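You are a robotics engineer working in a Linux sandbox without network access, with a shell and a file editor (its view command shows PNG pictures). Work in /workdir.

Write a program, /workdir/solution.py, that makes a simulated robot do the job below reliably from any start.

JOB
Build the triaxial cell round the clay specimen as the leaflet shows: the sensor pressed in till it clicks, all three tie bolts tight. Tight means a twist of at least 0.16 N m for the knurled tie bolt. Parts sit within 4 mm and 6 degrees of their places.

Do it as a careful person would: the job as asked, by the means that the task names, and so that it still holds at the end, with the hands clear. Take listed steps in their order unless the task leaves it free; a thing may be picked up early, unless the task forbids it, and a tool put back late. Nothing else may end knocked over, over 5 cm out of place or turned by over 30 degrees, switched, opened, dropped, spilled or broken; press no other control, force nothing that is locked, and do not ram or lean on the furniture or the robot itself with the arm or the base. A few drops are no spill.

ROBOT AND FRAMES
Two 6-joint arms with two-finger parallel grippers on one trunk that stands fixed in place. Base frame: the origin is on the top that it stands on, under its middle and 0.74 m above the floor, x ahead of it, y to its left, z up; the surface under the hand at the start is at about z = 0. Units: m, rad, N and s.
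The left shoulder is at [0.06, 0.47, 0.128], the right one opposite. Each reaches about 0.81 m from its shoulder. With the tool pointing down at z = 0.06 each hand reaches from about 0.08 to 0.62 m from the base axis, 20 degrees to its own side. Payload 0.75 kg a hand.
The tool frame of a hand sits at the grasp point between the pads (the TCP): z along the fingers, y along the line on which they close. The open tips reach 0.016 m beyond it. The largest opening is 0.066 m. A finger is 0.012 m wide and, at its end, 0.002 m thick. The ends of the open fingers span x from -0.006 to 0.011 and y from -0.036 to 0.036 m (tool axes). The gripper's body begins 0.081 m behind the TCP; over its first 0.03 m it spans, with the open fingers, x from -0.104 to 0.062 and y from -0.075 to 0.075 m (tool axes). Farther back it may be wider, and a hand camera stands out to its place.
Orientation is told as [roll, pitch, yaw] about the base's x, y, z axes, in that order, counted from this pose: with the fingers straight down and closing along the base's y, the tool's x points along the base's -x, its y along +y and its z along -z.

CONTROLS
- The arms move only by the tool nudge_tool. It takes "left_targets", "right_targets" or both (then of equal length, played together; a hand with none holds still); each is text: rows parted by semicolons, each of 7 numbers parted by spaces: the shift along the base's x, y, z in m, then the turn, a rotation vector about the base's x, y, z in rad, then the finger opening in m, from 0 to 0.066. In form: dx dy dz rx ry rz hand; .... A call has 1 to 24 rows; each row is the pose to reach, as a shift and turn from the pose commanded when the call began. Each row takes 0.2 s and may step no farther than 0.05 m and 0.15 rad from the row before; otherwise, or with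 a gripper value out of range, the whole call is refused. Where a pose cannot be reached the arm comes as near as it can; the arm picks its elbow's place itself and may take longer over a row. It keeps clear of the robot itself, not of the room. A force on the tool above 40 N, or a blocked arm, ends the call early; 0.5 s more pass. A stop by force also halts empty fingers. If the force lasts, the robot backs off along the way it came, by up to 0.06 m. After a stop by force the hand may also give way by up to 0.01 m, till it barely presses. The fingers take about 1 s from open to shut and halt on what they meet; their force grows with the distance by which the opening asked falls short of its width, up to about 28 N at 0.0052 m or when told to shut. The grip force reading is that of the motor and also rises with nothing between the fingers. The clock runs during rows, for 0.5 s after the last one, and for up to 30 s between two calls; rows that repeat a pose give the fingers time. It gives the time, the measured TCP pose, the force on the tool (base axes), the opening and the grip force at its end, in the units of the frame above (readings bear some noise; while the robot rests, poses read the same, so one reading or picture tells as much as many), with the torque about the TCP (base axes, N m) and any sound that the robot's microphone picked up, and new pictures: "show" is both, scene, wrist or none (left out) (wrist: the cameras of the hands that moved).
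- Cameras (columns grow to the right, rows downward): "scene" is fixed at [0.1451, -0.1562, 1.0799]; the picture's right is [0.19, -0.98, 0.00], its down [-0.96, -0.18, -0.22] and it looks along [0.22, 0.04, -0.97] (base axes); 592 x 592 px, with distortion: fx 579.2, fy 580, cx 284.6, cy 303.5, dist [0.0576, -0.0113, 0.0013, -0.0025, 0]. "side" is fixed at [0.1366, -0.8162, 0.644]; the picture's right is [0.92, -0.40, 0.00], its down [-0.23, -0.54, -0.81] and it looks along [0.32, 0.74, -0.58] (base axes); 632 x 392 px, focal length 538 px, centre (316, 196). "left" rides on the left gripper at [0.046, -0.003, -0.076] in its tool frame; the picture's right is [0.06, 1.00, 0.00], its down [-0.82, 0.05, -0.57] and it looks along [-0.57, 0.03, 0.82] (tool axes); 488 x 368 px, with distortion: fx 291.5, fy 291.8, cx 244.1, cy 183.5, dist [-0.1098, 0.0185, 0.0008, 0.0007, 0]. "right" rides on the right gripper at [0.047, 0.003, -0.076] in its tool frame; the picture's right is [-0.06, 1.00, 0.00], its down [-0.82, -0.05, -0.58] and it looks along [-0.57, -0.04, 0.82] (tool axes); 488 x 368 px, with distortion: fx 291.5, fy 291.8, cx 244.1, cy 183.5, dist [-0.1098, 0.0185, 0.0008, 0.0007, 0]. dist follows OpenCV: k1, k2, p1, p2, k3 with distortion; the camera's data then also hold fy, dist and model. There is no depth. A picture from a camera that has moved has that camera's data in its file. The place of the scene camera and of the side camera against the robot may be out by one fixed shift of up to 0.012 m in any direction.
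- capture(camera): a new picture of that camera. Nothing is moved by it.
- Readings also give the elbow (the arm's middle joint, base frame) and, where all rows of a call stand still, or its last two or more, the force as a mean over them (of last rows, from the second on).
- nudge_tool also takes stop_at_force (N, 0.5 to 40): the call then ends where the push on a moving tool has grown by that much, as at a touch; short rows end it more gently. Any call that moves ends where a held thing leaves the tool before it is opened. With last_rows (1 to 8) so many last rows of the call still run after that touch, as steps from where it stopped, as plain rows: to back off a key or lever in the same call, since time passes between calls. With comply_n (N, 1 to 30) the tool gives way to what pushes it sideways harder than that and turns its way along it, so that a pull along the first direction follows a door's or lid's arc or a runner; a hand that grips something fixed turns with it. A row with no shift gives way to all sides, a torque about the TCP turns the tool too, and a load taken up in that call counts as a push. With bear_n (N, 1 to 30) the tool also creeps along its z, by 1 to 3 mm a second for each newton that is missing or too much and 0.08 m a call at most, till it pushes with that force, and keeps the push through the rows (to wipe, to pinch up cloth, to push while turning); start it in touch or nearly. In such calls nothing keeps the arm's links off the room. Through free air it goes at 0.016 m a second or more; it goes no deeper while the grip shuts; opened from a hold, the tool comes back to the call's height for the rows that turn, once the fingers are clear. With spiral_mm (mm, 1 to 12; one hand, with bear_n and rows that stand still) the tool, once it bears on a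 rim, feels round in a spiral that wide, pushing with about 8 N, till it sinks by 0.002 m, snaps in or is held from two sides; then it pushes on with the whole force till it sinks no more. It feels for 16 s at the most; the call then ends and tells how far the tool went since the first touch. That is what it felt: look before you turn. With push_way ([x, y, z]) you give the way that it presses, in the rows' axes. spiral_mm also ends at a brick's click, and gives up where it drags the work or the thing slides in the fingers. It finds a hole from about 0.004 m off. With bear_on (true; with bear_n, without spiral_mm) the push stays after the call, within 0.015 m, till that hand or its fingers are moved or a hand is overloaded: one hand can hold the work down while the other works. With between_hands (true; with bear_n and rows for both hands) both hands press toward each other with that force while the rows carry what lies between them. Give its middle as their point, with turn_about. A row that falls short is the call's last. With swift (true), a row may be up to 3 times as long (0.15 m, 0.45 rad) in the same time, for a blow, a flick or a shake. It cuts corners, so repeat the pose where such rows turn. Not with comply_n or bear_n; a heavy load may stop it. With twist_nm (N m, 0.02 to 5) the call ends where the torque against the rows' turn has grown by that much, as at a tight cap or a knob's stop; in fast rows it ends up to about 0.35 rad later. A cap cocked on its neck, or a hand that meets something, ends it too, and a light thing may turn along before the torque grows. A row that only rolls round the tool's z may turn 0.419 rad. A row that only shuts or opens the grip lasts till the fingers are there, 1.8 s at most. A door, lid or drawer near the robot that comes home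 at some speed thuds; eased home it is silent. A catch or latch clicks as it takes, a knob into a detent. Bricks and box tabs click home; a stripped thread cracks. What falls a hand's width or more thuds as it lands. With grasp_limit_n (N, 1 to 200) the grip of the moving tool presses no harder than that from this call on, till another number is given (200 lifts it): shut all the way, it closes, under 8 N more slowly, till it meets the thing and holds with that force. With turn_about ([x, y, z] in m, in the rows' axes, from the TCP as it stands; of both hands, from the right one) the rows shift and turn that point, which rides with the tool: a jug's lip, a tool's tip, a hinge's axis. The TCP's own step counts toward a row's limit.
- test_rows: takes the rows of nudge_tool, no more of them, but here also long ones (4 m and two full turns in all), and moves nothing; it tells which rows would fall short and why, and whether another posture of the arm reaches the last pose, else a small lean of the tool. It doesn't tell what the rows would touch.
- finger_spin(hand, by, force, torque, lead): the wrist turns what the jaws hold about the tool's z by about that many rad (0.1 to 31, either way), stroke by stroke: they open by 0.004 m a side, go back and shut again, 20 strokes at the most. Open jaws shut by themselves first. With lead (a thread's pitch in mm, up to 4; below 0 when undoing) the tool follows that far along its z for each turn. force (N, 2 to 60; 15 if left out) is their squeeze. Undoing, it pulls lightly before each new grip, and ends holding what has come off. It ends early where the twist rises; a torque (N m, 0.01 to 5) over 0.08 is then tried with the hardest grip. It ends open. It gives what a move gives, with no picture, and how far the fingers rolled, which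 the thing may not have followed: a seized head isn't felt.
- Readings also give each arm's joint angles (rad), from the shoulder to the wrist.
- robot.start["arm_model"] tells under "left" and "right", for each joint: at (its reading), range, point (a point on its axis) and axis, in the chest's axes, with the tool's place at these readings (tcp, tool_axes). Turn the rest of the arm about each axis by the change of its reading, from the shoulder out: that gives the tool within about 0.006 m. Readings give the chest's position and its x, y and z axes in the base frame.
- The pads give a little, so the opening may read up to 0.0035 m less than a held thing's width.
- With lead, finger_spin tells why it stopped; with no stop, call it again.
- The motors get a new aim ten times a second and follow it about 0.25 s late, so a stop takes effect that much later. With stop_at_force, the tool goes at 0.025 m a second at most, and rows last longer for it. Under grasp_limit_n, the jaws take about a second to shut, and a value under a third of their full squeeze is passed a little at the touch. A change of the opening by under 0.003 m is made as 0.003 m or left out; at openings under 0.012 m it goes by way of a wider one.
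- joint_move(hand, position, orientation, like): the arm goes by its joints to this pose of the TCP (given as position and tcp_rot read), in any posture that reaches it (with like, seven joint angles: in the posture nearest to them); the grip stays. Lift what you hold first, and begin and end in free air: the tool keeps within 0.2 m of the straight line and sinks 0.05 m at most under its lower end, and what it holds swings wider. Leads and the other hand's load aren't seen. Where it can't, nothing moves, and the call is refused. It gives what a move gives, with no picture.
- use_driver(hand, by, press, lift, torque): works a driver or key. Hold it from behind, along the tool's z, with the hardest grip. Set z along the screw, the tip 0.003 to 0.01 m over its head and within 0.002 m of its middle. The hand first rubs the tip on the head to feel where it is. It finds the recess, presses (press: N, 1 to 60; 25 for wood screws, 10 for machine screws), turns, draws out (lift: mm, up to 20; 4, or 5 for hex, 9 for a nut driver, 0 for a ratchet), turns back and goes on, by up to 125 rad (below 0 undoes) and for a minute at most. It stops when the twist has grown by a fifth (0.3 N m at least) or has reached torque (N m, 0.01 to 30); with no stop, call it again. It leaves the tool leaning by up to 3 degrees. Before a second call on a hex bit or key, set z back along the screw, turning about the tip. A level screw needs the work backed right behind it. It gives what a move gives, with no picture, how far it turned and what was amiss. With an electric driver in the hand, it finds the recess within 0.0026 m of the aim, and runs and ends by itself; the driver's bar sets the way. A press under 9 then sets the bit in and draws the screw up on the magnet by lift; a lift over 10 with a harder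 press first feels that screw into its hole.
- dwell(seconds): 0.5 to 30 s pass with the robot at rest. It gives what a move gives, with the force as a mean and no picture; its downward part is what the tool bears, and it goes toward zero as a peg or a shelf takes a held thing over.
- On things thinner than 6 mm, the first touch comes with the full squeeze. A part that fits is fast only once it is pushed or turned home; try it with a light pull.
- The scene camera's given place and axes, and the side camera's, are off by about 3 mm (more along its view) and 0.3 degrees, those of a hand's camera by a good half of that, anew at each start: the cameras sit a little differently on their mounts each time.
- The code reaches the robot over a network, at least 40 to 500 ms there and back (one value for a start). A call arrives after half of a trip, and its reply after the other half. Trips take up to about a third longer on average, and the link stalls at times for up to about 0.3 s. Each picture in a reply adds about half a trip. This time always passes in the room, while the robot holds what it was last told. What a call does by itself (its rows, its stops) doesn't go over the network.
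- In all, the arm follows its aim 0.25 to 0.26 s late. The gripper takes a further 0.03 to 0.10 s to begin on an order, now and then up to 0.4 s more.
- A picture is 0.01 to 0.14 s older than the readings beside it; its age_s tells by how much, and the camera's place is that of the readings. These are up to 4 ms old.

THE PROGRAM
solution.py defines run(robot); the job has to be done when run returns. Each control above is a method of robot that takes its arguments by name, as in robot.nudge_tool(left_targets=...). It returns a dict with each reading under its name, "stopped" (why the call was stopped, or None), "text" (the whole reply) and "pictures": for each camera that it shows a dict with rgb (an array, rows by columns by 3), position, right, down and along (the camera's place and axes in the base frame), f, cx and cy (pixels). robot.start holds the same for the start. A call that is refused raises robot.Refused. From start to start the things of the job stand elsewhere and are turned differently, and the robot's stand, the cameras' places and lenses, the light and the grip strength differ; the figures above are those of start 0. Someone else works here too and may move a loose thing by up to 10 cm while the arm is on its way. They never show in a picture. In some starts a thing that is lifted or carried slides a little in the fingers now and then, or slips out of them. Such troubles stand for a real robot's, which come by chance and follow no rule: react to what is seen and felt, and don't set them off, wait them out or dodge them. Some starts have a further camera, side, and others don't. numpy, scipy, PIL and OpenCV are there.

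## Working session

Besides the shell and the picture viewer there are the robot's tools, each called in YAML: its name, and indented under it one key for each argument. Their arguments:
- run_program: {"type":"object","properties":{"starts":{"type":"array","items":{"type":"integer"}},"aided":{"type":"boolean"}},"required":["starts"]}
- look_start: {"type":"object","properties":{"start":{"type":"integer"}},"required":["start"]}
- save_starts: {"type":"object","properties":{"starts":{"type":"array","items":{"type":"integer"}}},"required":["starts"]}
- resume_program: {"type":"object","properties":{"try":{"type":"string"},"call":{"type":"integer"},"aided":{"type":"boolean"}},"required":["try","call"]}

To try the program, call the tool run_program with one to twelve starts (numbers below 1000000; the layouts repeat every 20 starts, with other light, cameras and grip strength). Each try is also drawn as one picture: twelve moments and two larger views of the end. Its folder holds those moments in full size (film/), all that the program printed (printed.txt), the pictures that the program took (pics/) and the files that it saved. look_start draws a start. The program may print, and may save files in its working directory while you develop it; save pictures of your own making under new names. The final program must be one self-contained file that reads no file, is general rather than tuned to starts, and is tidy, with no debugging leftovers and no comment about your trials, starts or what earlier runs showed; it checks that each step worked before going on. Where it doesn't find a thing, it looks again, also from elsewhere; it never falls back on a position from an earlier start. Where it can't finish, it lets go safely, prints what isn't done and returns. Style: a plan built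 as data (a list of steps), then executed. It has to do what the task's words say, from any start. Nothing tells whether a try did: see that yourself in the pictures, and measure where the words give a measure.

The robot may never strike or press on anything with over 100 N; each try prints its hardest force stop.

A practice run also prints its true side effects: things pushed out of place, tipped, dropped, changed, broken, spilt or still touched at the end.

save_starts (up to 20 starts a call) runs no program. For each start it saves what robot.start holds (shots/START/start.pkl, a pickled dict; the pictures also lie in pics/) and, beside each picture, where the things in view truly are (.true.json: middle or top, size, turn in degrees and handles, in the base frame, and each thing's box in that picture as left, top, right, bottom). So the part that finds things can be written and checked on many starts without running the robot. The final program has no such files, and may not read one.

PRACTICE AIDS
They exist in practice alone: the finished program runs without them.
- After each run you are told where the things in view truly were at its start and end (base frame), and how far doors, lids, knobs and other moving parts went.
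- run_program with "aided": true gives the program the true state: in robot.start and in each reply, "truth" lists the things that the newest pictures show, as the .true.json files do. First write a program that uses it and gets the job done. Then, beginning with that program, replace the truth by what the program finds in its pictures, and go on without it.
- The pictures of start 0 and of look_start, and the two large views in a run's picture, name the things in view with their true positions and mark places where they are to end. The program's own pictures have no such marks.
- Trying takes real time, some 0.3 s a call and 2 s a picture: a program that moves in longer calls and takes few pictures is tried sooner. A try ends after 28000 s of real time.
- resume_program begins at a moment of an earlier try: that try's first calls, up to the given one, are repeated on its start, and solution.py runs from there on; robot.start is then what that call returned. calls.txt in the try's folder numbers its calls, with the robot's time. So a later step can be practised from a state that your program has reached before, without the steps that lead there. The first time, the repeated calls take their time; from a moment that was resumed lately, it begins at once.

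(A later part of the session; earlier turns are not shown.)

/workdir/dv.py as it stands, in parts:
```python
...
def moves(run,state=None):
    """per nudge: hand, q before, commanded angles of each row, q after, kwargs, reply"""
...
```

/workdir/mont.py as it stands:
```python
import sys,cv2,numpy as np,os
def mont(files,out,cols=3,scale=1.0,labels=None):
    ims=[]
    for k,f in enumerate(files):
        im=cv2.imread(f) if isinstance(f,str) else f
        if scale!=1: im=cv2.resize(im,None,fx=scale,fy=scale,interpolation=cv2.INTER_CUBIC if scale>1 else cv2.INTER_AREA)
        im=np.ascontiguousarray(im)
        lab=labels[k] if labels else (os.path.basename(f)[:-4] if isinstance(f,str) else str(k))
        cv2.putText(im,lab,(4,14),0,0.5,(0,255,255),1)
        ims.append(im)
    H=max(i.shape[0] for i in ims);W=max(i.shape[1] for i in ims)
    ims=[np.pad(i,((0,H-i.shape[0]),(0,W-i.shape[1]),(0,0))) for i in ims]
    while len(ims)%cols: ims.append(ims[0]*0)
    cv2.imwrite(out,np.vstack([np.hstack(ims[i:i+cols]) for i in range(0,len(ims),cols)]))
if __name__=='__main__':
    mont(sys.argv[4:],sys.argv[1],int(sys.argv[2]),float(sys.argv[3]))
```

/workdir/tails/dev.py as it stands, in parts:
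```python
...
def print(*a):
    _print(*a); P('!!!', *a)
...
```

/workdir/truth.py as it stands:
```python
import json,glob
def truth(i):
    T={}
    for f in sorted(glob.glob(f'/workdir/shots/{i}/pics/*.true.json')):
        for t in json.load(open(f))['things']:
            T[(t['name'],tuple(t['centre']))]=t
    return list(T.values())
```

run_program:
  starts: [421,422,423,424,425,428,431,432,433,435]

```text
start 421: the program ran to its end; ended at 1062 s after 544 calls; force stops 0; side effects: none; picture: runs/030_start421/film.png
truly, at the start (base frame, m): triaxial cell base middle [0.36, -0.037, 0.021], turned -84.0 degrees; porous stone middle [0.554, 0.004, 0.004], turned 177.0 degrees; clay specimen middle [0.1, 0.067, 0.035], turned 108.0 degrees; porous stone middle [0.491, 0.138, 0.004], turned -120.0 degrees; loading cap middle [0.162, 0.081, 0.008], turned 22.0 degrees; clear tube middle [0.12, 0.163, 0.066], turned -161.0 degrees; head plate middle [0.352, 0.355, 0.018], turned 100.0 degrees; loading ram middle [0.521, -0.058, 0.038], turned 174.0 degrees; pressure sensor middle [0.581, -0.353, 0.012], turned 134.0 degrees; knurled tie bolt middle [0.461, -0.29, 0.095], turned -117.0 degrees; knurled tie bolt middle [0.424, -0.361, 0.095], turned -117.0 degrees; knurled tie bolt middle [0.387, -0.432, 0.095], turned -117.0 degrees; bolt rack middle [0.387, -0.342, 0.024], turned -117.0 degrees
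truly, at the end (base frame, m): triaxial cell base middle [0.36, -0.037, 0.021], turned -84.0 degrees; porous stone middle [0.387, -0.035, 0.124], turned -176.0 degrees; clay specimen middle [0.388, -0.035, 0.085], turned 24.0 degrees; loading cap middle [0.387, -0.035, 0.136], turned -61.0 degrees; clear tube middle [0.387, -0.035, 0.09], turned 176.0 degrees; head plate middle [0.387, -0.035, 0.168], turned 36.0 degrees; loading ram middle [0.387, -0.034, 0.181], turned -9.0 degrees; pressure sensor middle [0.277, -0.047, 0.054], turned 126.0 degrees; knurled tie bolt middle [0.432, -0.029, 0.117], turned -106.0 degrees; knurled tie bolt middle [0.359, 0.003, 0.117], turned -65.0 degrees; knurled tie bolt middle [0.368, -0.077, 0.117], turned -174.0 degrees; bolt rack middle [0.387, -0.342, 0.024], turned -117.0 degrees
LAY bolt 2 [ 210. -270.    0.] heading 119
find again bolt 2 369
LAY ram [390. 210.   0.] heading 238
find again ram 497
calls 48 114 142 172 202 235 266 296 348 420 462 463 464 465 544

start 422: the program ran to its end; ended at 908 s after 492 calls; force stops 0; side effects: none; picture: runs/030_start422/film.png
truly, at the start (base frame, m): triaxial cell base middle [0.414, -0.072, 0.021], turned -78.0 degrees; porous stone middle [0.149, -0.066, 0.004], turned -172.0 degrees; clay specimen middle [0.239, -0.109, 0.035], turned 3.0 degrees; porous stone middle [0.216, -0.043, 0.004], turned -22.0 degrees; loading cap middle [0.195, 0.157, 0.008], turned -55.0 degrees; clear tube middle [0.49, 0.122, 0.066], turned -17.0 degrees; head plate middle [0.526, 0.261, 0.018], turned 19.0 degrees; loading ram middle [0.587, -0.403, 0.038], turned 66.0 degrees; pressure sensor middle [0.18, -0.259, 0.012], turned 114.0 degrees; knurled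 tie bolt middle [0.444, -0.305, 0.095], turned -89.0 degrees; knurled tie bolt middle [0.446, -0.385, 0.095], turned -89.0 degrees; knurled tie bolt middle [0.448, -0.465, 0.095], turned -89.0 degrees; bolt rack middle [0.404, -0.386, 0.024], turned -89.0 degrees; leaflet middle [0.682, -0.096, 0.133], turned -89.0 degrees
truly, at the end (base frame, m): triaxial cell base middle [0.414, -0.072, 0.021], turned -78.0 degrees; porous stone middle [0.441, -0.066, 0.124], turned 141.0 degrees; clay specimen middle [0.44, -0.066, 0.085], turned -14.0 degrees; porous stone middle [0.441, -0.065, 0.046], turned 61.0 degrees; loading cap middle [0.441, -0.066, 0.136], turned -112.0 degrees; clear tube middle [0.441, -0.066, 0.09], turned -64.0 degrees; head plate middle [0.44, -0.067, 0.168], turned 43.0 degrees; loading ram middle [0.587, -0.403, 0.038], turned 66.0 degrees; pressure sensor middle [0.333, -0.09, 0.054], turned 171.0 degrees; knurled tie bolt middle [0.485, -0.057, 0.117], turned -104.0 degrees; knurled tie bolt middle [0.204, -0.315, 0.009], turned 86.0 degrees; knurled tie bolt middle [0.448, -0.465, 0.095], turned -89.0 degrees; bolt rack middle [0.404, -0.386, 0.024], turned -89.0 degrees
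LAY bolt 2 [ 210. -300.    0.] heading 179
find again bolt 2 396
start bolt 2: the right arm was stopped on its way: out of reach
find again bolt 2 405
start bolt 2: the hand was stopped on its way to the bolt 2
find again bolt 2 416
start bolt 2: the right arm was stopped on its way: out of reach
find again bolt 2 423
start bolt 2: the right arm was stopped on its way: out of reach
find again bolt 2 430
start bolt 2: the hand was stopped on its way to the bolt 2
find again bolt 2 441
start bolt 2: the right arm was stopped on its way: out of reach
find again bolt 2 448
GAVE UP start bolt 2
calls 48 82 132 162 196 245 288 319 365 492

start 423: the program ran to its end; ended at 540 s after 262 calls; force stops 0; side effects: none; picture: runs/030_start423/film.png
truly, at the start (base frame, m): triaxial cell base middle [0.361, -0.094, 0.021], turned -96.0 degrees; porous stone middle [0.125, 0.011, 0.004], turned 102.0 degrees; clay specimen middle [0.469, 0.079, 0.035], turned -65.0 degrees; porous stone middle [0.178, 0.347, 0.004], turned 44.0 degrees; loading cap middle [0.359, 0.069, 0.008], turned -138.0 degrees; clear tube middle [0.53, 0.184, 0.066], turned -60.0 degrees; head plate middle [0.297, 0.236, 0.018], turned -96.0 degrees; loading ram middle [0.276, -0.418, 0.038], turned -173.0 degrees; pressure sensor middle [0.51, -0.481, 0.012], turned 110.0 degrees; knurled tie bolt middle [0.455, -0.257, 0.095], turned -91.0 degrees; knurled tie bolt middle [0.453, -0.337, 0.095], turned -91.0 degrees; knurled tie bolt middle [0.452, -0.417, 0.095], turned -91.0 degrees; leaflet middle [0.61, -0.223, 0.133], turned -93.0 degrees; bolt rack middle [0.412, -0.336, 0.024], turned -91.0 degrees
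truly, at the end (base frame, m): triaxial cell base middle [0.361, -0.094, 0.021], turned -96.0 degrees; porous stone middle [0.125, 0.011, 0.004], turned 102.0 degrees; clay specimen middle [0.481, 0.325, 0.035], turned 51.0 degrees; porous stone middle [0.388, -0.096, 0.046], turned -92.0 degrees; loading cap middle [0.359, 0.069, 0.008], turned -138.0 degrees; clear tube middle [0.53, 0.184, 0.066], turned -60.0 degrees; head plate middle [0.297, 0.236, 0.018], turned -96.0 degrees; loading ram middle [0.276, -0.418, 0.038], turned -173.0 degrees; pressure sensor middle [0.278, -0.085, 0.054], turned 86.0 degrees; knurled tie bolt middle [0.455, -0.257, 0.095], turned -91.0 degrees; knurled tie bolt middle [0.453, -0.337, 0.095], turned -91.0 degrees; knurled tie bolt middle [0.452, -0.417, 0.095], turned -91.0 degrees; bolt rack middle [0.412, -0.336, 0.024], turned -91.0 degrees
stack stone 1: the hand was stopped on its way to the stone 1
find again stone 1 126
stack stone 1: the hand was stopped on its way to the stone 1
find again stone 1 137
LAY clay [480. 330.   0.] heading 149
find again clay 198
stack clay: the clay is not where it was
find again clay 207
stack clay: the clay is not where it was
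find again clay 217
stack clay: the clay is not where it was
find again clay 226
stack clay: the clay is not where it was
find again clay 236
stack clay: the clay is not where it was
find again clay 245
stack clay: the clay is not where it was
find again clay 254
GAVE UP stack clay
calls 50 115 176 262

start 424: the program ran to its end; ended at 1026 s after 530 calls; force stops 0; side effects: none; picture: runs/030_start424/film.png
truly, at the start (base frame, m): triaxial cell base middle [0.334, -0.1, 0.021], turned -90.0 degrees; porous stone middle [0.485, -0.045, 0.004], turned 171.0 degrees; clay specimen middle [0.487, 0.212, 0.035], turned -140.0 degrees; porous stone middle [0.111, -0.004, 0.004], turned 155.0 degrees; loading cap middle [0.218, 0.071, 0.008], turned 123.0 degrees; clear tube middle [0.294, 0.083, 0.066], turned 171.0 degrees; head plate middle [0.251, 0.27, 0.018], turned -73.0 degrees; loading ram middle [0.489, -0.138, 0.038], turned -169.0 degrees; pressure sensor middle [0.171, -0.155, 0.012], turned 163.0 degrees; knurled tie bolt middle [0.361, -0.317, 0.095], turned -103.0 degrees; knurled tie bolt middle [0.343, -0.395, 0.095], turned -103.0 degrees; knurled tie bolt middle [0.324, -0.473, 0.095], turned -103.0 degrees; bolt rack middle [0.302, -0.386, 0.024], turned -103.0 degrees; leaflet middle [0.654, -0.074, 0.133], turned -92.0 degrees
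truly, at the end (base frame, m): triaxial cell base middle [0.333, -0.1, 0.021], turned -90.0 degrees; clay specimen middle [0.36, -0.1, 0.085], turned 49.0 degrees; porous stone middle [0.359, -0.101, 0.046], turned 175.0 degrees; loading cap middle [0.357, -0.101, 0.136], turned 83.0 degrees; clear tube middle [0.36, -0.1, 0.09], turned 141.0 degrees; head plate middle [0.361, -0.1, 0.168], turned 30.0 degrees; loading ram middle [0.36, -0.1, 0.181], turned 165.0 degrees; pressure sensor middle [0.25, -0.1, 0.054], turned 111.0 degrees; knurled tie bolt middle [0.406, -0.1, 0.117], turned 135.0 degrees; knurled tie bolt middle [0.337, -0.06, 0.117], turned 160.0 degrees; knurled tie bolt middle [0.337, -0.14, 0.117], turned -153.0 degrees; bolt rack middle [0.302, -0.386, 0.024], turned -103.0 degrees
LAY clay [480. 240.   0.] heading 328
LAY trouble the clay cannot be held true to its seat
find again clay 147
LAY ram [ 510. -390.    0.] heading 298
find again ram 467
fit ram: the ram is not where it was
find again ram 477
fit ram: the ram is not where it was
find again ram 488
calls 46 81 120 182 216 246 281 310 354 400 442 443 444 445 530

start 425: the program ran to its end; ended at 1103 s after 656 calls; force stops 0; side effects: none; picture: runs/030_start425/film.png
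truly, at the start (base frame, m): triaxial cell base middle [0.329, -0.051, 0.021], turned -92.0 degrees; porous stone middle [0.264, 0.099, 0.004], turned 43.0 degrees; clay specimen middle [0.4, 0.122, 0.035], turned 162.0 degrees; porous stone middle [0.185, 0.142, 0.004], turned 33.0 degrees; loading cap middle [0.121, 0.342, 0.008], turned -17.0 degrees; clear tube middle [0.514, 0.104, 0.066], turned 173.0 degrees; head plate middle [0.353, 0.328, 0.018], turned 45.0 degrees; loading ram middle [0.431, -0.256, 0.038], turned -49.0 degrees; pressure sensor middle [0.271, -0.294, 0.02], turned 123.0 degrees; knurled tie bolt middle [0.33, -0.223, 0.095], turned -82.0 degrees; knurled tie bolt middle [0.341, -0.302, 0.095], turned -82.0 degrees; knurled tie bolt middle [0.353, -0.381, 0.095], turned -82.0 degrees; bolt rack middle [0.3, -0.308, 0.024], turned -82.0 degrees; leaflet middle [0.68, -0.046, 0.133], turned -88.0 degrees
truly, at the end (base frame, m): triaxial cell base middle [0.329, -0.051, 0.021], turned -92.0 degrees; porous stone middle [0.355, -0.053, 0.124], turned 18.0 degrees; clay specimen middle [0.356, -0.052, 0.085], turned 151.0 degrees; porous stone middle [0.356, -0.051, 0.046], turned 12.0 degrees; loading cap middle [0.354, -0.051, 0.136], turned 142.0 degrees; clear tube middle [0.355, -0.052, 0.09], turned 120.0 degrees; head plate middle [0.355, -0.052, 0.168], turned 28.0 degrees; loading ram middle [0.355, -0.052, 0.181], turned -127.0 degrees; pressure sensor middle [0.245, -0.048, 0.054], turned 54.0 degrees; knurled tie bolt middle [0.401, -0.053, 0.117], turned 177.0 degrees; knurled tie bolt middle [0.333, -0.011, 0.117], turned -97.0 degrees; knurled tie bolt middle [0.331, -0.091, 0.117], turned -134.0 degrees; bolt rack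 middle [0.3, -0.308, 0.024], turned -82.0 degrees
press in sensor: the right arm was stopped on its way: stopped in row 10 (right hand): the held thing left the tool; the commanded pose is now the measured one
find again sensor 66
LAY tube [450. 150.   0.] heading 179
find again tube 279
start bolt 1: the bolt 1 has left the hand
find again bolt 1 399
LAY bolt 3 [ 510. -390.    0.] heading 328
LAY trouble the bolt 3 has left the hand
find again bolt 3 528
LAY ram [ 480. -240.    0.] heading 60
find again ram 613
calls 48 101 141 170 204 249 349 387 455 510 583 584 585 586 656

start 428: the program ran to its end; ended at 1227 s after 674 calls; force stops 0; side effects: none; picture: runs/030_start428/film.png
truly, at the start (base frame, m): triaxial cell base middle [0.26, -0.032, 0.021], turned -171.0 degrees; porous stone middle [0.058, 0.178, 0.004], turned -28.0 degrees; clay specimen middle [0.044, 0.097, 0.035], turned 101.0 degrees; porous stone middle [0.14, 0.148, 0.004], turned 159.0 degrees; loading cap middle [0.354, 0.174, 0.008], turned -76.0 degrees; clear tube middle [0.279, 0.154, 0.066], turned -13.0 degrees; head plate middle [0.465, 0.324, 0.018], turned 8.0 degrees; loading ram middle [0.277, -0.43, 0.038], turned -170.0 degrees; pressure sensor middle [0.446, -0.07, 0.012], turned 33.0 degrees; knurled tie bolt middle [0.376, -0.195, 0.095], turned -91.0 degrees; knurled tie bolt middle [0.375, -0.275, 0.095], turned -91.0 degrees; knurled tie bolt middle [0.374, -0.355, 0.095], turned -91.0 degrees; bolt rack middle [0.334, -0.275, 0.024], turned -91.0 degrees; leaflet middle [0.617, -0.06, 0.133], turned -89.0 degrees
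truly, at the end (base frame, m): triaxial cell base middle [0.26, -0.032, 0.021], turned -171.0 degrees; porous stone middle [0.263, -0.058, 0.124], turned -60.0 degrees; clay specimen middle [0.263, -0.057, 0.085], turned 99.0 degrees; porous stone middle [0.264, -0.057, 0.046], turned 158.0 degrees; loading cap middle [0.264, -0.057, 0.136], turned -48.0 degrees; clear tube middle [0.264, -0.058, 0.09], turned -45.0 degrees; head plate middle [0.265, -0.058, 0.168], turned -51.0 degrees; loading ram middle [0.265, -0.057, 0.181], turned -154.0 degrees; pressure sensor middle [0.248, 0.051, 0.054], turned 142.0 degrees; knurled tie bolt middle [0.271, -0.103, 0.117], turned -69.0 degrees; knurled tie bolt middle [0.3, -0.029, 0.117], turned 167.0 degrees; knurled tie bolt middle [0.221, -0.041, 0.117], turned -118.0 degrees
press in sensor: the sensor does not go down on its seat
press in sensor: the sensor cannot be set down the way it is held
LAY bolt 1 [ 150. -210.    0.] heading 328
find again bolt 1 455
LAY ram [ 150. -240.    0.] heading 0
find again ram 626
calls 48 208 240 271 303 343 386 428 503 549 595 596 597 598 674

start 431: the program ran to its end; ended at 1116 s after 577 calls; force stops 0; side effects: none; picture: runs/030_start431/film.png
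truly, at the start (base frame, m): triaxial cell base middle [0.297, -0.092, 0.021], turned -84.0 degrees; porous stone middle [0.143, 0.042, 0.004], turned 175.0 degrees; clay specimen middle [0.493, 0.058, 0.035], turned 3.0 degrees; porous stone middle [0.34, 0.307, 0.004], turned 124.0 degrees; loading cap middle [0.23, 0.177, 0.008], turned 30.0 degrees; clear tube middle [0.475, 0.133, 0.066], turned 7.0 degrees; head plate middle [0.449, 0.271, 0.018], turned 82.0 degrees; loading ram middle [0.441, -0.143, 0.038], turned 10.0 degrees; pressure sensor middle [0.483, -0.401, 0.012], turned -63.0 degrees; knurled tie bolt middle [0.37, -0.306, 0.095], turned -101.0 degrees; knurled tie bolt middle [0.354, -0.385, 0.095], turned -101.0 degrees; knurled tie bolt middle [0.339, -0.463, 0.095], turned -101.0 degrees; bolt rack middle [0.314, -0.376, 0.024], turned -101.0 degrees; leaflet middle [0.652, -0.193, 0.133], turned -86.0 degrees
truly, at the end (base frame, m): triaxial cell base middle [0.297, -0.092, 0.021], turned -84.0 degrees; porous stone middle [0.324, -0.09, 0.124], turned 81.0 degrees; clay specimen middle [0.325, -0.089, 0.085], turned -150.0 degrees; porous stone middle [0.323, -0.09, 0.046], turned 51.0 degrees; loading cap middle [0.325, -0.089, 0.136], turned -33.0 degrees; head plate middle [0.323, -0.089, 0.168], turned 36.0 degrees; loading ram middle [0.323, -0.089, 0.181], turned -98.0 degrees; pressure sensor middle [0.214, -0.101, 0.054], turned 87.0 degrees; knurled tie bolt middle [0.369, -0.084, 0.117], turned 154.0 degrees; knurled tie bolt middle [0.296, -0.052, 0.117], turned 154.0 degrees; knurled tie bolt middle [0.305, -0.131, 0.117], turned -157.0 degrees; bolt rack middle [0.314, -0.376, 0.024], turned -101.0 degrees
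LAY clay [360. 120.   0.] heading 238
find again clay 184
LAY ram [450.  60.   0.] heading 179
find again ram 530
calls 48 114 151 228 260 293 331 361 404 447 497 498 499 500 577

start 432: the program ran to its end; ended at 1171 s after 586 calls; force stops 1, the hardest at 40 N; side effects: none; picture: runs/030_start432/film.png
truly, at the start (base frame, m): triaxial cell base middle [0.312, -0.081, 0.021], turned -88.0 degrees; porous stone middle [0.233, 0.087, 0.004], turned 79.0 degrees; clay specimen middle [0.497, -0.101, 0.035], turned 126.0 degrees; porous stone middle [0.218, 0.254, 0.004], turned -115.0 degrees; loading cap middle [0.128, -0.013, 0.008], turned 69.0 degrees; clear tube middle [0.416, 0.109, 0.066], turned -69.0 degrees; head plate middle [0.49, 0.245, 0.018], turned 120.0 degrees; loading ram middle [0.337, -0.459, 0.046], turned -45.0 degrees; pressure sensor middle [0.507, -0.219, 0.012], turned 59.0 degrees; knurled tie bolt middle [0.432, -0.289, 0.095], turned -97.0 degrees; knurled tie bolt middle [0.422, -0.369, 0.095], turned -97.0 degrees; knurled tie bolt middle [0.412, -0.448, 0.095], turned -97.0 degrees; bolt rack middle [0.381, -0.364, 0.024], turned -97.0 degrees
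truly, at the end (base frame, m): triaxial cell base middle [0.312, -0.081, 0.021], turned -88.0 degrees; porous stone middle [0.337, -0.08, 0.046], turned 71.0 degrees; clay specimen middle [0.338, -0.081, 0.085], turned -140.0 degrees; porous stone middle [0.339, -0.08, 0.124], turned -172.0 degrees; loading cap middle [0.339, -0.08, 0.136], turned -9.0 degrees; clear tube middle [0.338, -0.08, 0.09], turned -97.0 degrees; head plate middle [0.338, -0.081, 0.168], turned 32.0 degrees; loading ram middle [0.339, -0.081, 0.181], turned -73.0 degrees; pressure sensor middle [0.228, -0.084, 0.054], turned 99.0 degrees; knurled tie bolt middle [0.384, -0.079, 0.117], turned 161.0 degrees; knurled tie bolt middle [0.314, -0.042, 0.117], turned -128.0 degrees; knurled tie bolt middle [0.317, -0.121, 0.117], turned -164.0 degrees; bolt rack middle [0.381, -0.364, 0.024], turned -97.0 degrees
LAY clay [510. -90.   0.] heading 298
find again clay 149
LAY ram [ 180. -270.    0.] heading 268
find again ram 508
fit ram: the hand was stopped on its way to the ram
find again ram 518
fit ram: the ram is not where it was
find again ram 529
fit ram: the ram is not where it was
find again ram 544
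calls 50 88 122 206 249 279 315 344 387 432 476 477 478 479 586

start 433: the program ran to its end; ended at 1124 s after 612 calls; force stops 0; side effects: none; picture: runs/030_start433/film.png
truly, at the start (base frame, m): triaxial cell base middle [0.28, -0.037, 0.021], turned -94.0 degrees; porous stone middle [0.094, -0.16, 0.004], turned 70.0 degrees; clay specimen middle [0.112, -0.079, 0.035], turned 136.0 degrees; porous stone middle [0.103, 0.023, 0.004], turned 172.0 degrees; loading cap middle [0.174, 0.249, 0.008], turned 132.0 degrees; clear tube middle [0.454, 0.006, 0.066], turned 166.0 degrees; head plate middle [0.023, 0.215, 0.018], turned 119.0 degrees; loading ram middle [0.421, -0.18, 0.038], turned -108.0 degrees; pressure sensor middle [0.162, -0.307, 0.012], turned -24.0 degrees; knurled tie bolt middle [0.374, -0.289, 0.095], turned -91.0 degrees; knurled tie bolt middle [0.372, -0.369, 0.095], turned -91.0 degrees; knurled tie bolt middle [0.37, -0.449, 0.095], turned -91.0 degrees; bolt rack middle [0.331, -0.368, 0.024], turned -91.0 degrees; leaflet middle [0.625, -0.056, 0.133], turned -87.0 degrees
truly, at the end (base frame, m): triaxial cell base middle [0.28, -0.037, 0.021], turned -94.0 degrees; porous stone middle [0.308, -0.039, 0.124], turned 46.0 degrees; clay specimen middle [0.307, -0.038, 0.085], turned 103.0 degrees; porous stone middle [0.308, -0.038, 0.046], turned 149.0 degrees; loading cap middle [0.307, -0.04, 0.136], turned 98.0 degrees; clear tube middle [0.307, -0.039, 0.09], turned 173.0 degrees; head plate middle [0.307, -0.038, 0.168], turned 146.0 degrees; loading ram middle [0.307, -0.038, 0.181], turned -148.0 degrees; pressure sensor middle [0.197, -0.032, 0.054], turned -28.0 degrees; knurled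 tie bolt middle [0.353, -0.041, 0.117], turned -162.0 degrees; knurled tie bolt middle [0.286, 0.003, 0.117], turned -112.0 degrees; knurled tie bolt middle [0.281, -0.077, 0.117], turned -27.0 degrees; bolt rack middle [0.331, -0.368, 0.024], turned -91.0 degrees
LAY bolt 1 [ 150. -210.    0.] heading 119
find again bolt 1 340
LAY ram [ 450. -150.    0.] heading 328
find again ram 548
fit ram: the ram is not where it was
find again ram 560
calls 46 123 156 184 212 246 280 313 430 474 517 518 519 520 612

start 435: the program ran to its end; ended at 1136 s after 546 calls; force stops 0; side effects: none; picture: runs/030_start435/film.png
truly, at the start (base frame, m): triaxial cell base middle [0.201, -0.012, 0.021], turned -82.0 degrees; porous stone middle [0.356, -0.074, 0.004], turned -177.0 degrees; clay specimen middle [0.391, 0.255, 0.035], turned -67.0 degrees; porous stone middle [0.335, 0.4, 0.004], turned -77.0 degrees; loading cap middle [0.427, 0.318, 0.008], turned 151.0 degrees; clear tube middle [0.474, -0.128, 0.066], turned 138.0 degrees; head plate middle [0.495, 0.111, 0.018], turned 165.0 degrees; loading ram middle [0.549, -0.123, 0.038], turned 3.0 degrees; pressure sensor middle [0.351, -0.26, 0.012], turned -124.0 degrees; knurled tie bolt middle [0.506, -0.246, 0.095], turned -90.0 degrees; knurled tie bolt middle [0.505, -0.326, 0.095], turned -90.0 degrees; knurled tie bolt middle [0.505, -0.406, 0.095], turned -90.0 degrees
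truly, at the end (base frame, m): triaxial cell base middle [0.201, -0.012, 0.021], turned -82.0 degrees; porous stone middle [0.227, -0.009, 0.046], turned -129.0 degrees; clay specimen middle [0.228, -0.008, 0.085], turned 157.0 degrees; porous stone middle [0.227, -0.009, 0.124], turned -138.0 degrees; clear tube middle [0.227, -0.008, 0.09], turned -174.0 degrees; head plate middle [0.228, -0.009, 0.168], turned 158.0 degrees; loading ram middle [0.503, -0.088, 0.008], turned -111.0 degrees; pressure sensor middle [0.119, -0.024, 0.054], turned -154.0 degrees; knurled tie bolt middle [0.273, -0.003, 0.117], turned -175.0 degrees; knurled tie bolt middle [0.199, 0.028, 0.117], turned -106.0 degrees; knurled tie bolt middle [0.21, -0.051, 0.117], turned -156.0 degrees
LAY clay [330. 210.   0.] heading 0
find again clay 134
LAY ram [510. -90.   0.] heading 179
find again ram 452
fit ram: the ram is not where it was
find again ram 464
fit ram: the ram is not where it was
find again ram 481
fit ram: the ram is not where it was
find again ram 492
fit ram: the ram is not where it was
find again ram 507
fit ram: the ram is not where it was
find again ram 519
fit ram: the ram is not where it was
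find again ram 534
GAVE UP fit ram
calls 45 78 109 167 196 229 262 291 334 379 421 422 423 424 546
```

```bash
cd /workdir; sed -n '/STEP 1 /,$p' runs/030_start423/dev.txt | cut -c1-140 | head -130
```

```text
STEP 1 stack stone 1 call 115 cpu 48 mem 299
  116 look scene ok: be hd cy sr te rm b1 b2 b3  
TAKE stone 1 left cost 2.0 o57 [-96.2  30. ]
  118 move l 22 rows t=267 miss [-0.8  0.4 -0.4] 
  119 look left ok: s1  
  120 move l 6 rows t=270 miss [-1.7  0.3 -0.4] 
  121 look left ok: s1  
  122 move l 1 rows t=272 miss [-0.2  0.2  0.5] 
  124 move l 2 rows t=274 miss [1.  3.6 7.2] tz 0.11 out of reach
!!! stack stone 1: the hand was stopped on its way to the stone 1
  125 grip l 49 -> 49.099999999999994 0.0 
  126 move l 8 rows t=278 miss [-0.   0.4 -0.1] 
!!! find again stone 1 126
  127 look scene ok: be hd cy sr cp te rm b1 b2 b3  
  129 move l 23 rows t=288 miss [ 0.6 -0.1  0.2] 
  130 look left ok: hd s1  
     FOUND stone 1 [181.8 346.7   0. ] lean 0
  131 look scene ok: be hd cy sr s1 cp te rm b1 b2 b3  
TAKE stone 1 left cost 2.0 o57 [97. 30.]
  132 move l 13 rows t=294 miss [-0.   0.3 -0.7] 
  133 look left ok: hd s1  
  135 move l 6 rows t=297 miss [-2.3 -2.   4.9] out of reach
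!!! stack stone 1: the hand was stopped on its way to the stone 1
  136 grip l 49 -> 49.099999999999994 0.0 
  137 move l 8 rows t=301 miss [-0.2 -0.7  0.3] 
!!! find again stone 1 137
  138 look scene ok: be hd cy sr cp te rm b1 b2 b3  
  139 move l 12 rows t=306 miss [-0.1  0.5  0.4] 
  140 look left ok: hd s1  
     FOUND stone 1 [181.8 346.8  -0. ] lean 0
  141 look scene ok: be hd cy sr s1 cp te rm b1 b2 b3  
TAKE stone 1 left cost 2.2 o57 [-43.5 -30. ]
  143 move l 15 rows t=315 miss [-0.1  0.9 -1.1] 
  144 look left ok: hd s1  
  145 move l 6 rows t=318 miss [-0.1  0.6  0.4] 
  146 look left ok: s1  
  147 move l 2 rows t=320 miss [-0.2  1.1 -0.1] tz -0.04 
  148 look left ok: s1  
  149 move l 1 rows t=321 miss [ 0.8 -0.6  0.5] tz -0.01 
  150 grip l 0 -> 33.5 32.9 
  151 move l 5 rows t=325 miss [ 1.  -1.3  0.1] tz 0.00 
  152 look left ok: s1  
     offset stone 1 [-209.3  443.2    8.1] lean 0.4 
     in hand vs plan [ 0.2  1.2 -0.9  1.4 -0.8 -2.6]
  154 move r 24 rows t=334 miss [-0.1  0.7  0.2] 
  156 move l 33 rows t=343 miss [ 0.8 -1.   1.4] 
  157 look left ok: be s1  
  158 look right ok: be cy sr s1 te  
     offset stone 1 [ 1.1 -1.6 32.5] lean 0.4 
  159 move l 3 rows t=346 miss [ 0.4  1.2 -0.7] 
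  160 look left ok: be s1  
  161 look right ok: be cy sr s1  
     offset stone 1 [ 0.6  1.2 17.1] lean 0.1 
  162 move l 2 rows t=348 miss [ 0.9 -0.2  1.1] 
  163 look left ok: be s1  
  164 look right ok: be sr s1  
     offset stone 1 [ 1.3 -0.1  9.6] lean 0.4 
  165 move l 1 rows t=350 miss [ 0.7 -0.8  1.6] 
  166 move l 1 rows t=351 miss [ 0.8 -0.2 -0.7] 
  167 look left ok: be s1  
  168 look right ok: be sr s1  
     offset stone 1 [ 1.1 -0.1  7.4] lean 0.2 
     LOWER
  169 move l 2 rows t=353 miss [ 0.2  0.1 -0.3] tz 0.06 
  170 look left ok: be s1  
  171 look right ok: be sr  
     offset stone 1 [0.6 0.3 0.2] lean 0.2 
  172 grip l 49 -> 48.4 0.1 
  173 move l 7 rows t=358 miss [0.2 0.1 0.5] 
  174 look left ok: be s1  
  175 look right ok: be cy sr s1 te  
     offset stone 1 [ 0.6  0.2 -0.1] lean 0.6 
STEP 2 stack clay call 176 cpu 57 mem 299
  177 look scene ok: be hd cy s1 cp te rm b1 b2 b3  
!!! LAY clay [480. 330.   0.] heading 149
TAKE clay left cost 2.2 o57 [-106.3  -37.5]
  178 move l 11 rows t=366 miss [-0.3 -0.2  1.6] 
  179 look left ok: be cy cp te  
  180 move l 4 rows t=368 miss [-0.   0.3 -1.3] 
  181 look left ok: cy cp te  
  182 move l 4 rows t=371 miss [-0.6 -0.1 -0.6] tz 0.03 
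  183 look left ok: cy cp te  
  184 grip l 0 -> 34.7 3.6 
  185 move l 6 rows t=377 miss [-0.1  0.   0.1] tz 0.00 
  186 look left ok: cy cp te  
     offset clay [ 82.1 175.5   1.1] lean 0.2 
     in hand vs plan [ 0.2  0.3  0.4  6.  -6.1  3.7]
  188 move l 38 rows t=388 miss [-1.1  0.7 -1.9] 
  189 look left ok: te  BAD clay
     offset clay [114.7 410.6  26.6] lean 89.6 UNSEEN
  190 move l 2 rows t=390 miss [-0.9  0.8 -1.4] 
  191 look left ok: te  BAD clay
     offset clay [115.4 410.6  15.9] lean 89.8 UNSEEN
  192 move l 1 rows t=391 miss [-1.2 -1.  -0.8] 
  193 move l 1 rows t=393 miss [0.1 0.  0.1] 
  194 look left ok: te  BAD clay
     offset clay [116.5 409.9  13.5] lean 90.0 UNSEEN
  196 move l 10 rows t=397 miss [-0.7 -0.4  2.2] tz 0.05 stopped in row 10 (left hand): the held thing left the tool; the commanded pose is 
  197 grip l 49 -> 48.800000000000004 0.0 
  198 move l 7 rows t=402 miss [-0.7 -0.4 -0.2] 
!!! find again clay 198
  199 look scene ok: be hd sr s1 s2 cp te rm b1 b2 b3  
  201 move l 32 rows t=411 miss [0.6 0.5 1. ] 
  202 look left ok: hd cy cp  BAD tube
     FOUND clay [482.6 325.9  20.9] lean 1
  203 look scene ok: be hd sr s1 s2 cp te rm b1 b2 b3  
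TAKE clay left cost 1.0 o57 [-32.   30.8]
  204 move l 16 rows t=418 miss [-0.   0.5 -0.2] 
  205 look left ok: te  BAD clay
!!! stack clay: the clay is not where it was
  206 grip l 49 -> 48.800000000000004 0.0 
  207 move l 8 rows t=422 miss [0.4 0.4 0.9] 
!!! find again clay 207
  208 look scene ok: be hd sr s1 s2 cp te rm b1 b2 b3  
  209 move l 16 rows t=428 miss [ 1.2  0.2 -0.3] 
  210 look left ok: hd cy cp  BAD tube
     FOUND clay [483.9 325.9  14.4] lean 1
  211 look scene ok: be hd sr s1 s2 cp te rm b1 b2 b3  
TAKE clay left cost 1.1 o57 [49.7 31. ]
  212 move l 15 rows t=434 miss [-0.7  1.  -0. ] 
  213 look left ok: cy te  
  214 move l 5 rows t=437 miss [-1.2  0.5 -1.2] 
  215 look left ok: cy  
!!! stack clay: the clay is not where it was
  216 grip l 49 -> 48.800000000000004 0.2 
  217 move l 8 rows t=441 miss [0.  0.6 1.2] 
!!! find again clay 217
  218 look scene ok: be hd sr s1 s2 cp te rm b1 b2 b3  
  219 move l 15 rows t=446 miss [ 0.4 -0.1 -0.5] 
  220 look left ok: hd cy cp te  
```

```bash
cd /workdir; sed -n '/find again bolt 2 396/,$p' runs/030_start422/dev.txt | cut -c1-140 | head -50; python3 - <<'EOF'
from dv import *
np.set_printoptions(precision=2)
for run,lo,hi in(('030_start422',398,416),('030_start423',116,136)):
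  for n,h,q0,C,q1,kw,r in moves(run):
    if lo<=n<=hi: print(n,h,'q0',q0,'cmd',C[-1],'q1',q1,[l[:260] for l in r['text'].split('\n') if 'reach' in l or 'stopped' in l])
EOF
```

```text
!!! find again bolt 2 396
  397 look scene ok: be hd rm b1 b3  
  399 move r 27 rows t=644 miss [ 1.4  0.3 -1. ] 
  400 look right ok: be  
  401 move r 12 rows t=651 miss [-0.   0.9  0. ] 
  402 look right ok: b2  
     FOUND bolt 2 [ 296.2 -303.     2.9] lean 86
  403 look scene ok: be hd rm b1 b2 b3  
TAKE bolt 2 right cost 2.9 o49 [110.3 -33.8]
  405 move r 21 rows t=658 miss [2.8 1.5 3.5] out of reach
!!! start bolt 2: the right arm was stopped on its way: out of reach
!!! find again bolt 2 405
  406 look scene ok: be hd rm b1 b3  
  408 move r 19 rows t=667 miss [-0.   1.   1.1] 
  409 look right ok: b2  
     FOUND bolt 2 [ 296.2 -298.9    2.9] lean 86
  410 look scene ok: be hd rm b1 b2 b3  
TAKE bolt 2 right cost 4.3 o49 [-69.7  33.8]
  411 move r 16 rows t=674 miss [ 0.9 -1.2 -0. ] 
  412 look right ok: b2 b3  
  414 move r 5 rows t=676 miss [-24.8  -0.2  37.1] out of reach
!!! start bolt 2: the hand was stopped on its way to the bolt 2
  415 grip r 41 -> 40.9 0.1 
  416 move r 8 rows t=680 miss [ 0.4 -0.4 -0.5] 
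!!! find again bolt 2 416
  417 look scene ok: be hd rm b1 b3  
  418 move r 16 rows t=685 miss [-0.2 -0.2  0.6] 
  419 look right ok: b2  
     FOUND bolt 2 [ 296.1 -303.3    3. ] lean 86
  420 look scene ok: be hd rm b1 b3  
TAKE bolt 2 right cost 5.8 o49 [110.3 -41.2]
  423 move r 20 rows t=696 miss [-1.7  1.4  3.8] out of reach
!!! start bolt 2: the right arm was stopped on its way: out of reach
!!! find again bolt 2 423
  424 look scene ok: be hd rm b1 b3  
  426 move r 19 rows t=705 miss [ 0.9 -0.4  1.1] 
  427 look right ok: b2  
     FOUND bolt 2 [ 296.3 -303.3    3. ] lean 86
  428 look scene ok: be hd rm b1 b3  
TAKE bolt 2 right cost 7.0 o49 [-70.   48.7]
  430 move r 19 rows t=712 miss [-1.7  1.7  5.6] out of reach
!!! start bolt 2: the right arm was stopped on its way: out of reach
!!! find again bolt 2 430
  431 look scene ok: be hd rm b1 b3  
  432 move r 17 rows t=717 miss [-1.1  0.1  0. ] 
  433 look right ok: b2  
     FOUND bolt 2 [ 296.2 -303.4    3. ] lean 86
  434 look scene ok: be hd rm b1 b3  
TAKE bolt 2 right cost 8.7 o49 [110.6 -33.7]
  436 move r 20 rows t=728 miss [-0.5 -0.  -0.6] 
398 right q0 [ 2.21 -0.32  2.54 -0.56  1.45 -0.65] cmd [ 1.17 -0.32  1.95 -0.36  1.86 -0.58] q1 [ 1.18 -0.33  1.97 -0.36  1.86 -0.58] []
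399 right q0 [ 1.18 -0.33  1.97 -0.36  1.86 -0.58] cmd [ 0.7  -0.31  1.77 -0.03  2.02 -0.05] q1 [ 0.7  -0.29  1.78 -0.03  2.01 -0.05] []
401 right q0 [ 0.7  -0.29  1.78 -0.03  2.01 -0.05] cmd [ 0.99 -0.59  1.94 -0.15  1.69 -2.13] q1 [ 1.   -0.58  1.94 -0.15  1.69 -2.12] []
404 right q0 [ 1.   -0.58  1.94 -0.15  1.69 -2.12] cmd [ 2.09 -0.38  2.61 -0.53  1.29 -0.76] q1 [ 2.05 -0.39  2.6  -0.51  1.3  -0.8 ] ["right hand out of reach, approached as far as the arm can: row 22 (row 22: the arm would meet the robot's body; short by 0.005 m and 0.017 rad)"]
407 right q0 [ 2.05 -0.39  2.59 -0.51  1.3  -0.8 ] cmd [ 1.58 -0.53  2.11 -0.03  1.6   1.15] q1 [ 1.58 -0.51  2.13 -0.04  1.59  1.14] []
408 right q0 [ 1.58 -0.51  2.13 -0.04  1.59  1.14] cmd [ 1.38 -0.57  1.92  0.17  1.72  1.98] q1 [ 1.38 -0.56  1.93  0.17  1.72  1.98] []
411 right q0 [ 1.38 -0.56  1.93  0.17  1.72  1.98] cmd [ 2.09 -0.39  2.61 -0.53  1.29  2.38] q1 [ 2.09 -0.38  2.61 -0.52  1.29  2.37] []
413 right q0 [ 2.09 -0.38  2.61 -0.52  1.29  2.37] cmd [ 1.95 -0.3   2.72 -0.63  1.07  2.4 ] q1 [ 2.08 -0.38  2.62 -0.53  1.28  2.38] ["right hand out of reach, approached as far as the arm can: row 3 (row 3: the arm would meet the robot's body; short by 0.013 m and 0.0 rad)"]
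415 right q0 [ 2.08 -0.38  2.62 -0.53  1.28  2.38] cmd [ 2.08 -0.39  2.62 -0.53  1.28  2.37] q1 [ 2.08 -0.38  2.62 -0.53  1.28  2.38] []
416 right q0 [ 2.08 -0.38  2.62 -0.53  1.28  2.38] cmd [ 2.25 -0.44  2.43 -0.44  1.56  2.39] q1 [ 2.25 -0.43  2.43 -0.45  1.56  2.39] []
117 left q0 [-0.82  0.52  1.36 -0.81  1.14  1.5 ] cmd [-0.11 -0.25  2.46 -0.45  1.32  2.45] q1 [-0.11 -0.23  2.46 -0.45  1.31  2.44] []
118 left q0 [-0.11 -0.23  2.46 -0.45  1.31  2.44] cmd [-0.11 -0.24  2.45 -0.45  1.32  2.44] q1 [-0.11 -0.23  2.46 -0.45  1.31  2.44] []
120 left q0 [-0.11 -0.23  2.46 -0.45  1.31  2.44] cmd [-0.2  -0.15  2.57 -0.53  1.11  2.47] q1 [-0.2  -0.14  2.58 -0.53  1.11  2.47] []
122 left q0 [-0.2  -0.14  2.58 -0.53  1.11  2.47] cmd [-0.21 -0.15  2.57 -0.53  1.11  2.47] q1 [-0.2  -0.14  2.58 -0.53  1.11  2.47] []
123 left q0 [-0.2  -0.14  2.58 -0.53  1.11  2.47] cmd [-0.24 -0.11  2.61 -0.57  1.03  2.49] q1 [-0.22 -0.12  2.6  -0.55  1.07  2.48] ["left hand out of reach, approached as far as the arm can: row 3 (row 3: the arm would meet the robot's body; short by 0.009 m and 0.0 rad)"]
125 left q0 [-0.22 -0.12  2.6  -0.55  1.07  2.48] cmd [-0.22 -0.13  2.6  -0.55  1.07  2.48] q1 [-0.22 -0.12  2.6  -0.55  1.07  2.49] []
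126 left q0 [-0.22 -0.12  2.6  -0.55  1.07  2.49] cmd [-0.1  -0.24  2.43 -0.45  1.36  2.45] q1 [-0.09 -0.24  2.44 -0.45  1.35  2.45] []
128 left q0 [-0.09 -0.24  2.44 -0.45  1.35  2.45] cmd [-0.58 -0.44  2.15 -0.32  1.54 -0.15] q1 [-0.57 -0.42  2.16 -0.32  1.54 -0.14] []
129 left q0 [-0.57 -0.42  2.16 -0.32  1.54 -0.14] cmd [-0.93 -0.57  1.96 -0.22  1.67 -2.07] q1 [-0.93 -0.56  1.96 -0.22  1.67 -2.06] []
132 left q0 [-0.93 -0.56  1.96 -0.22  1.67 -2.06] cmd [-1.42 -0.24  2.45  0.34  1.32 -2.54] q1 [-1.42 -0.23  2.46  0.33  1.31 -2.54] []
134 left q0 [-1.42 -0.23  2.46  0.33  1.31 -2.54] cmd [-1.33 -0.16  2.58  0.41  1.1  -2.57] q1 [-1.35 -0.16  2.57  0.39  1.13 -2.56] ["left hand out of reach, approached as far as the arm can: row 6 (row 6: the arm would meet the robot's body; short by 0.003 m and 0.0 rad)"]
136 left q0 [-1.34 -0.16  2.57  0.39  1.13 -2.56] cmd [-1.35 -0.17  2.56  0.4   1.13 -2.56] q1 [-1.34 -0.16  2.57  0.39  1.13 -2.56] []
```

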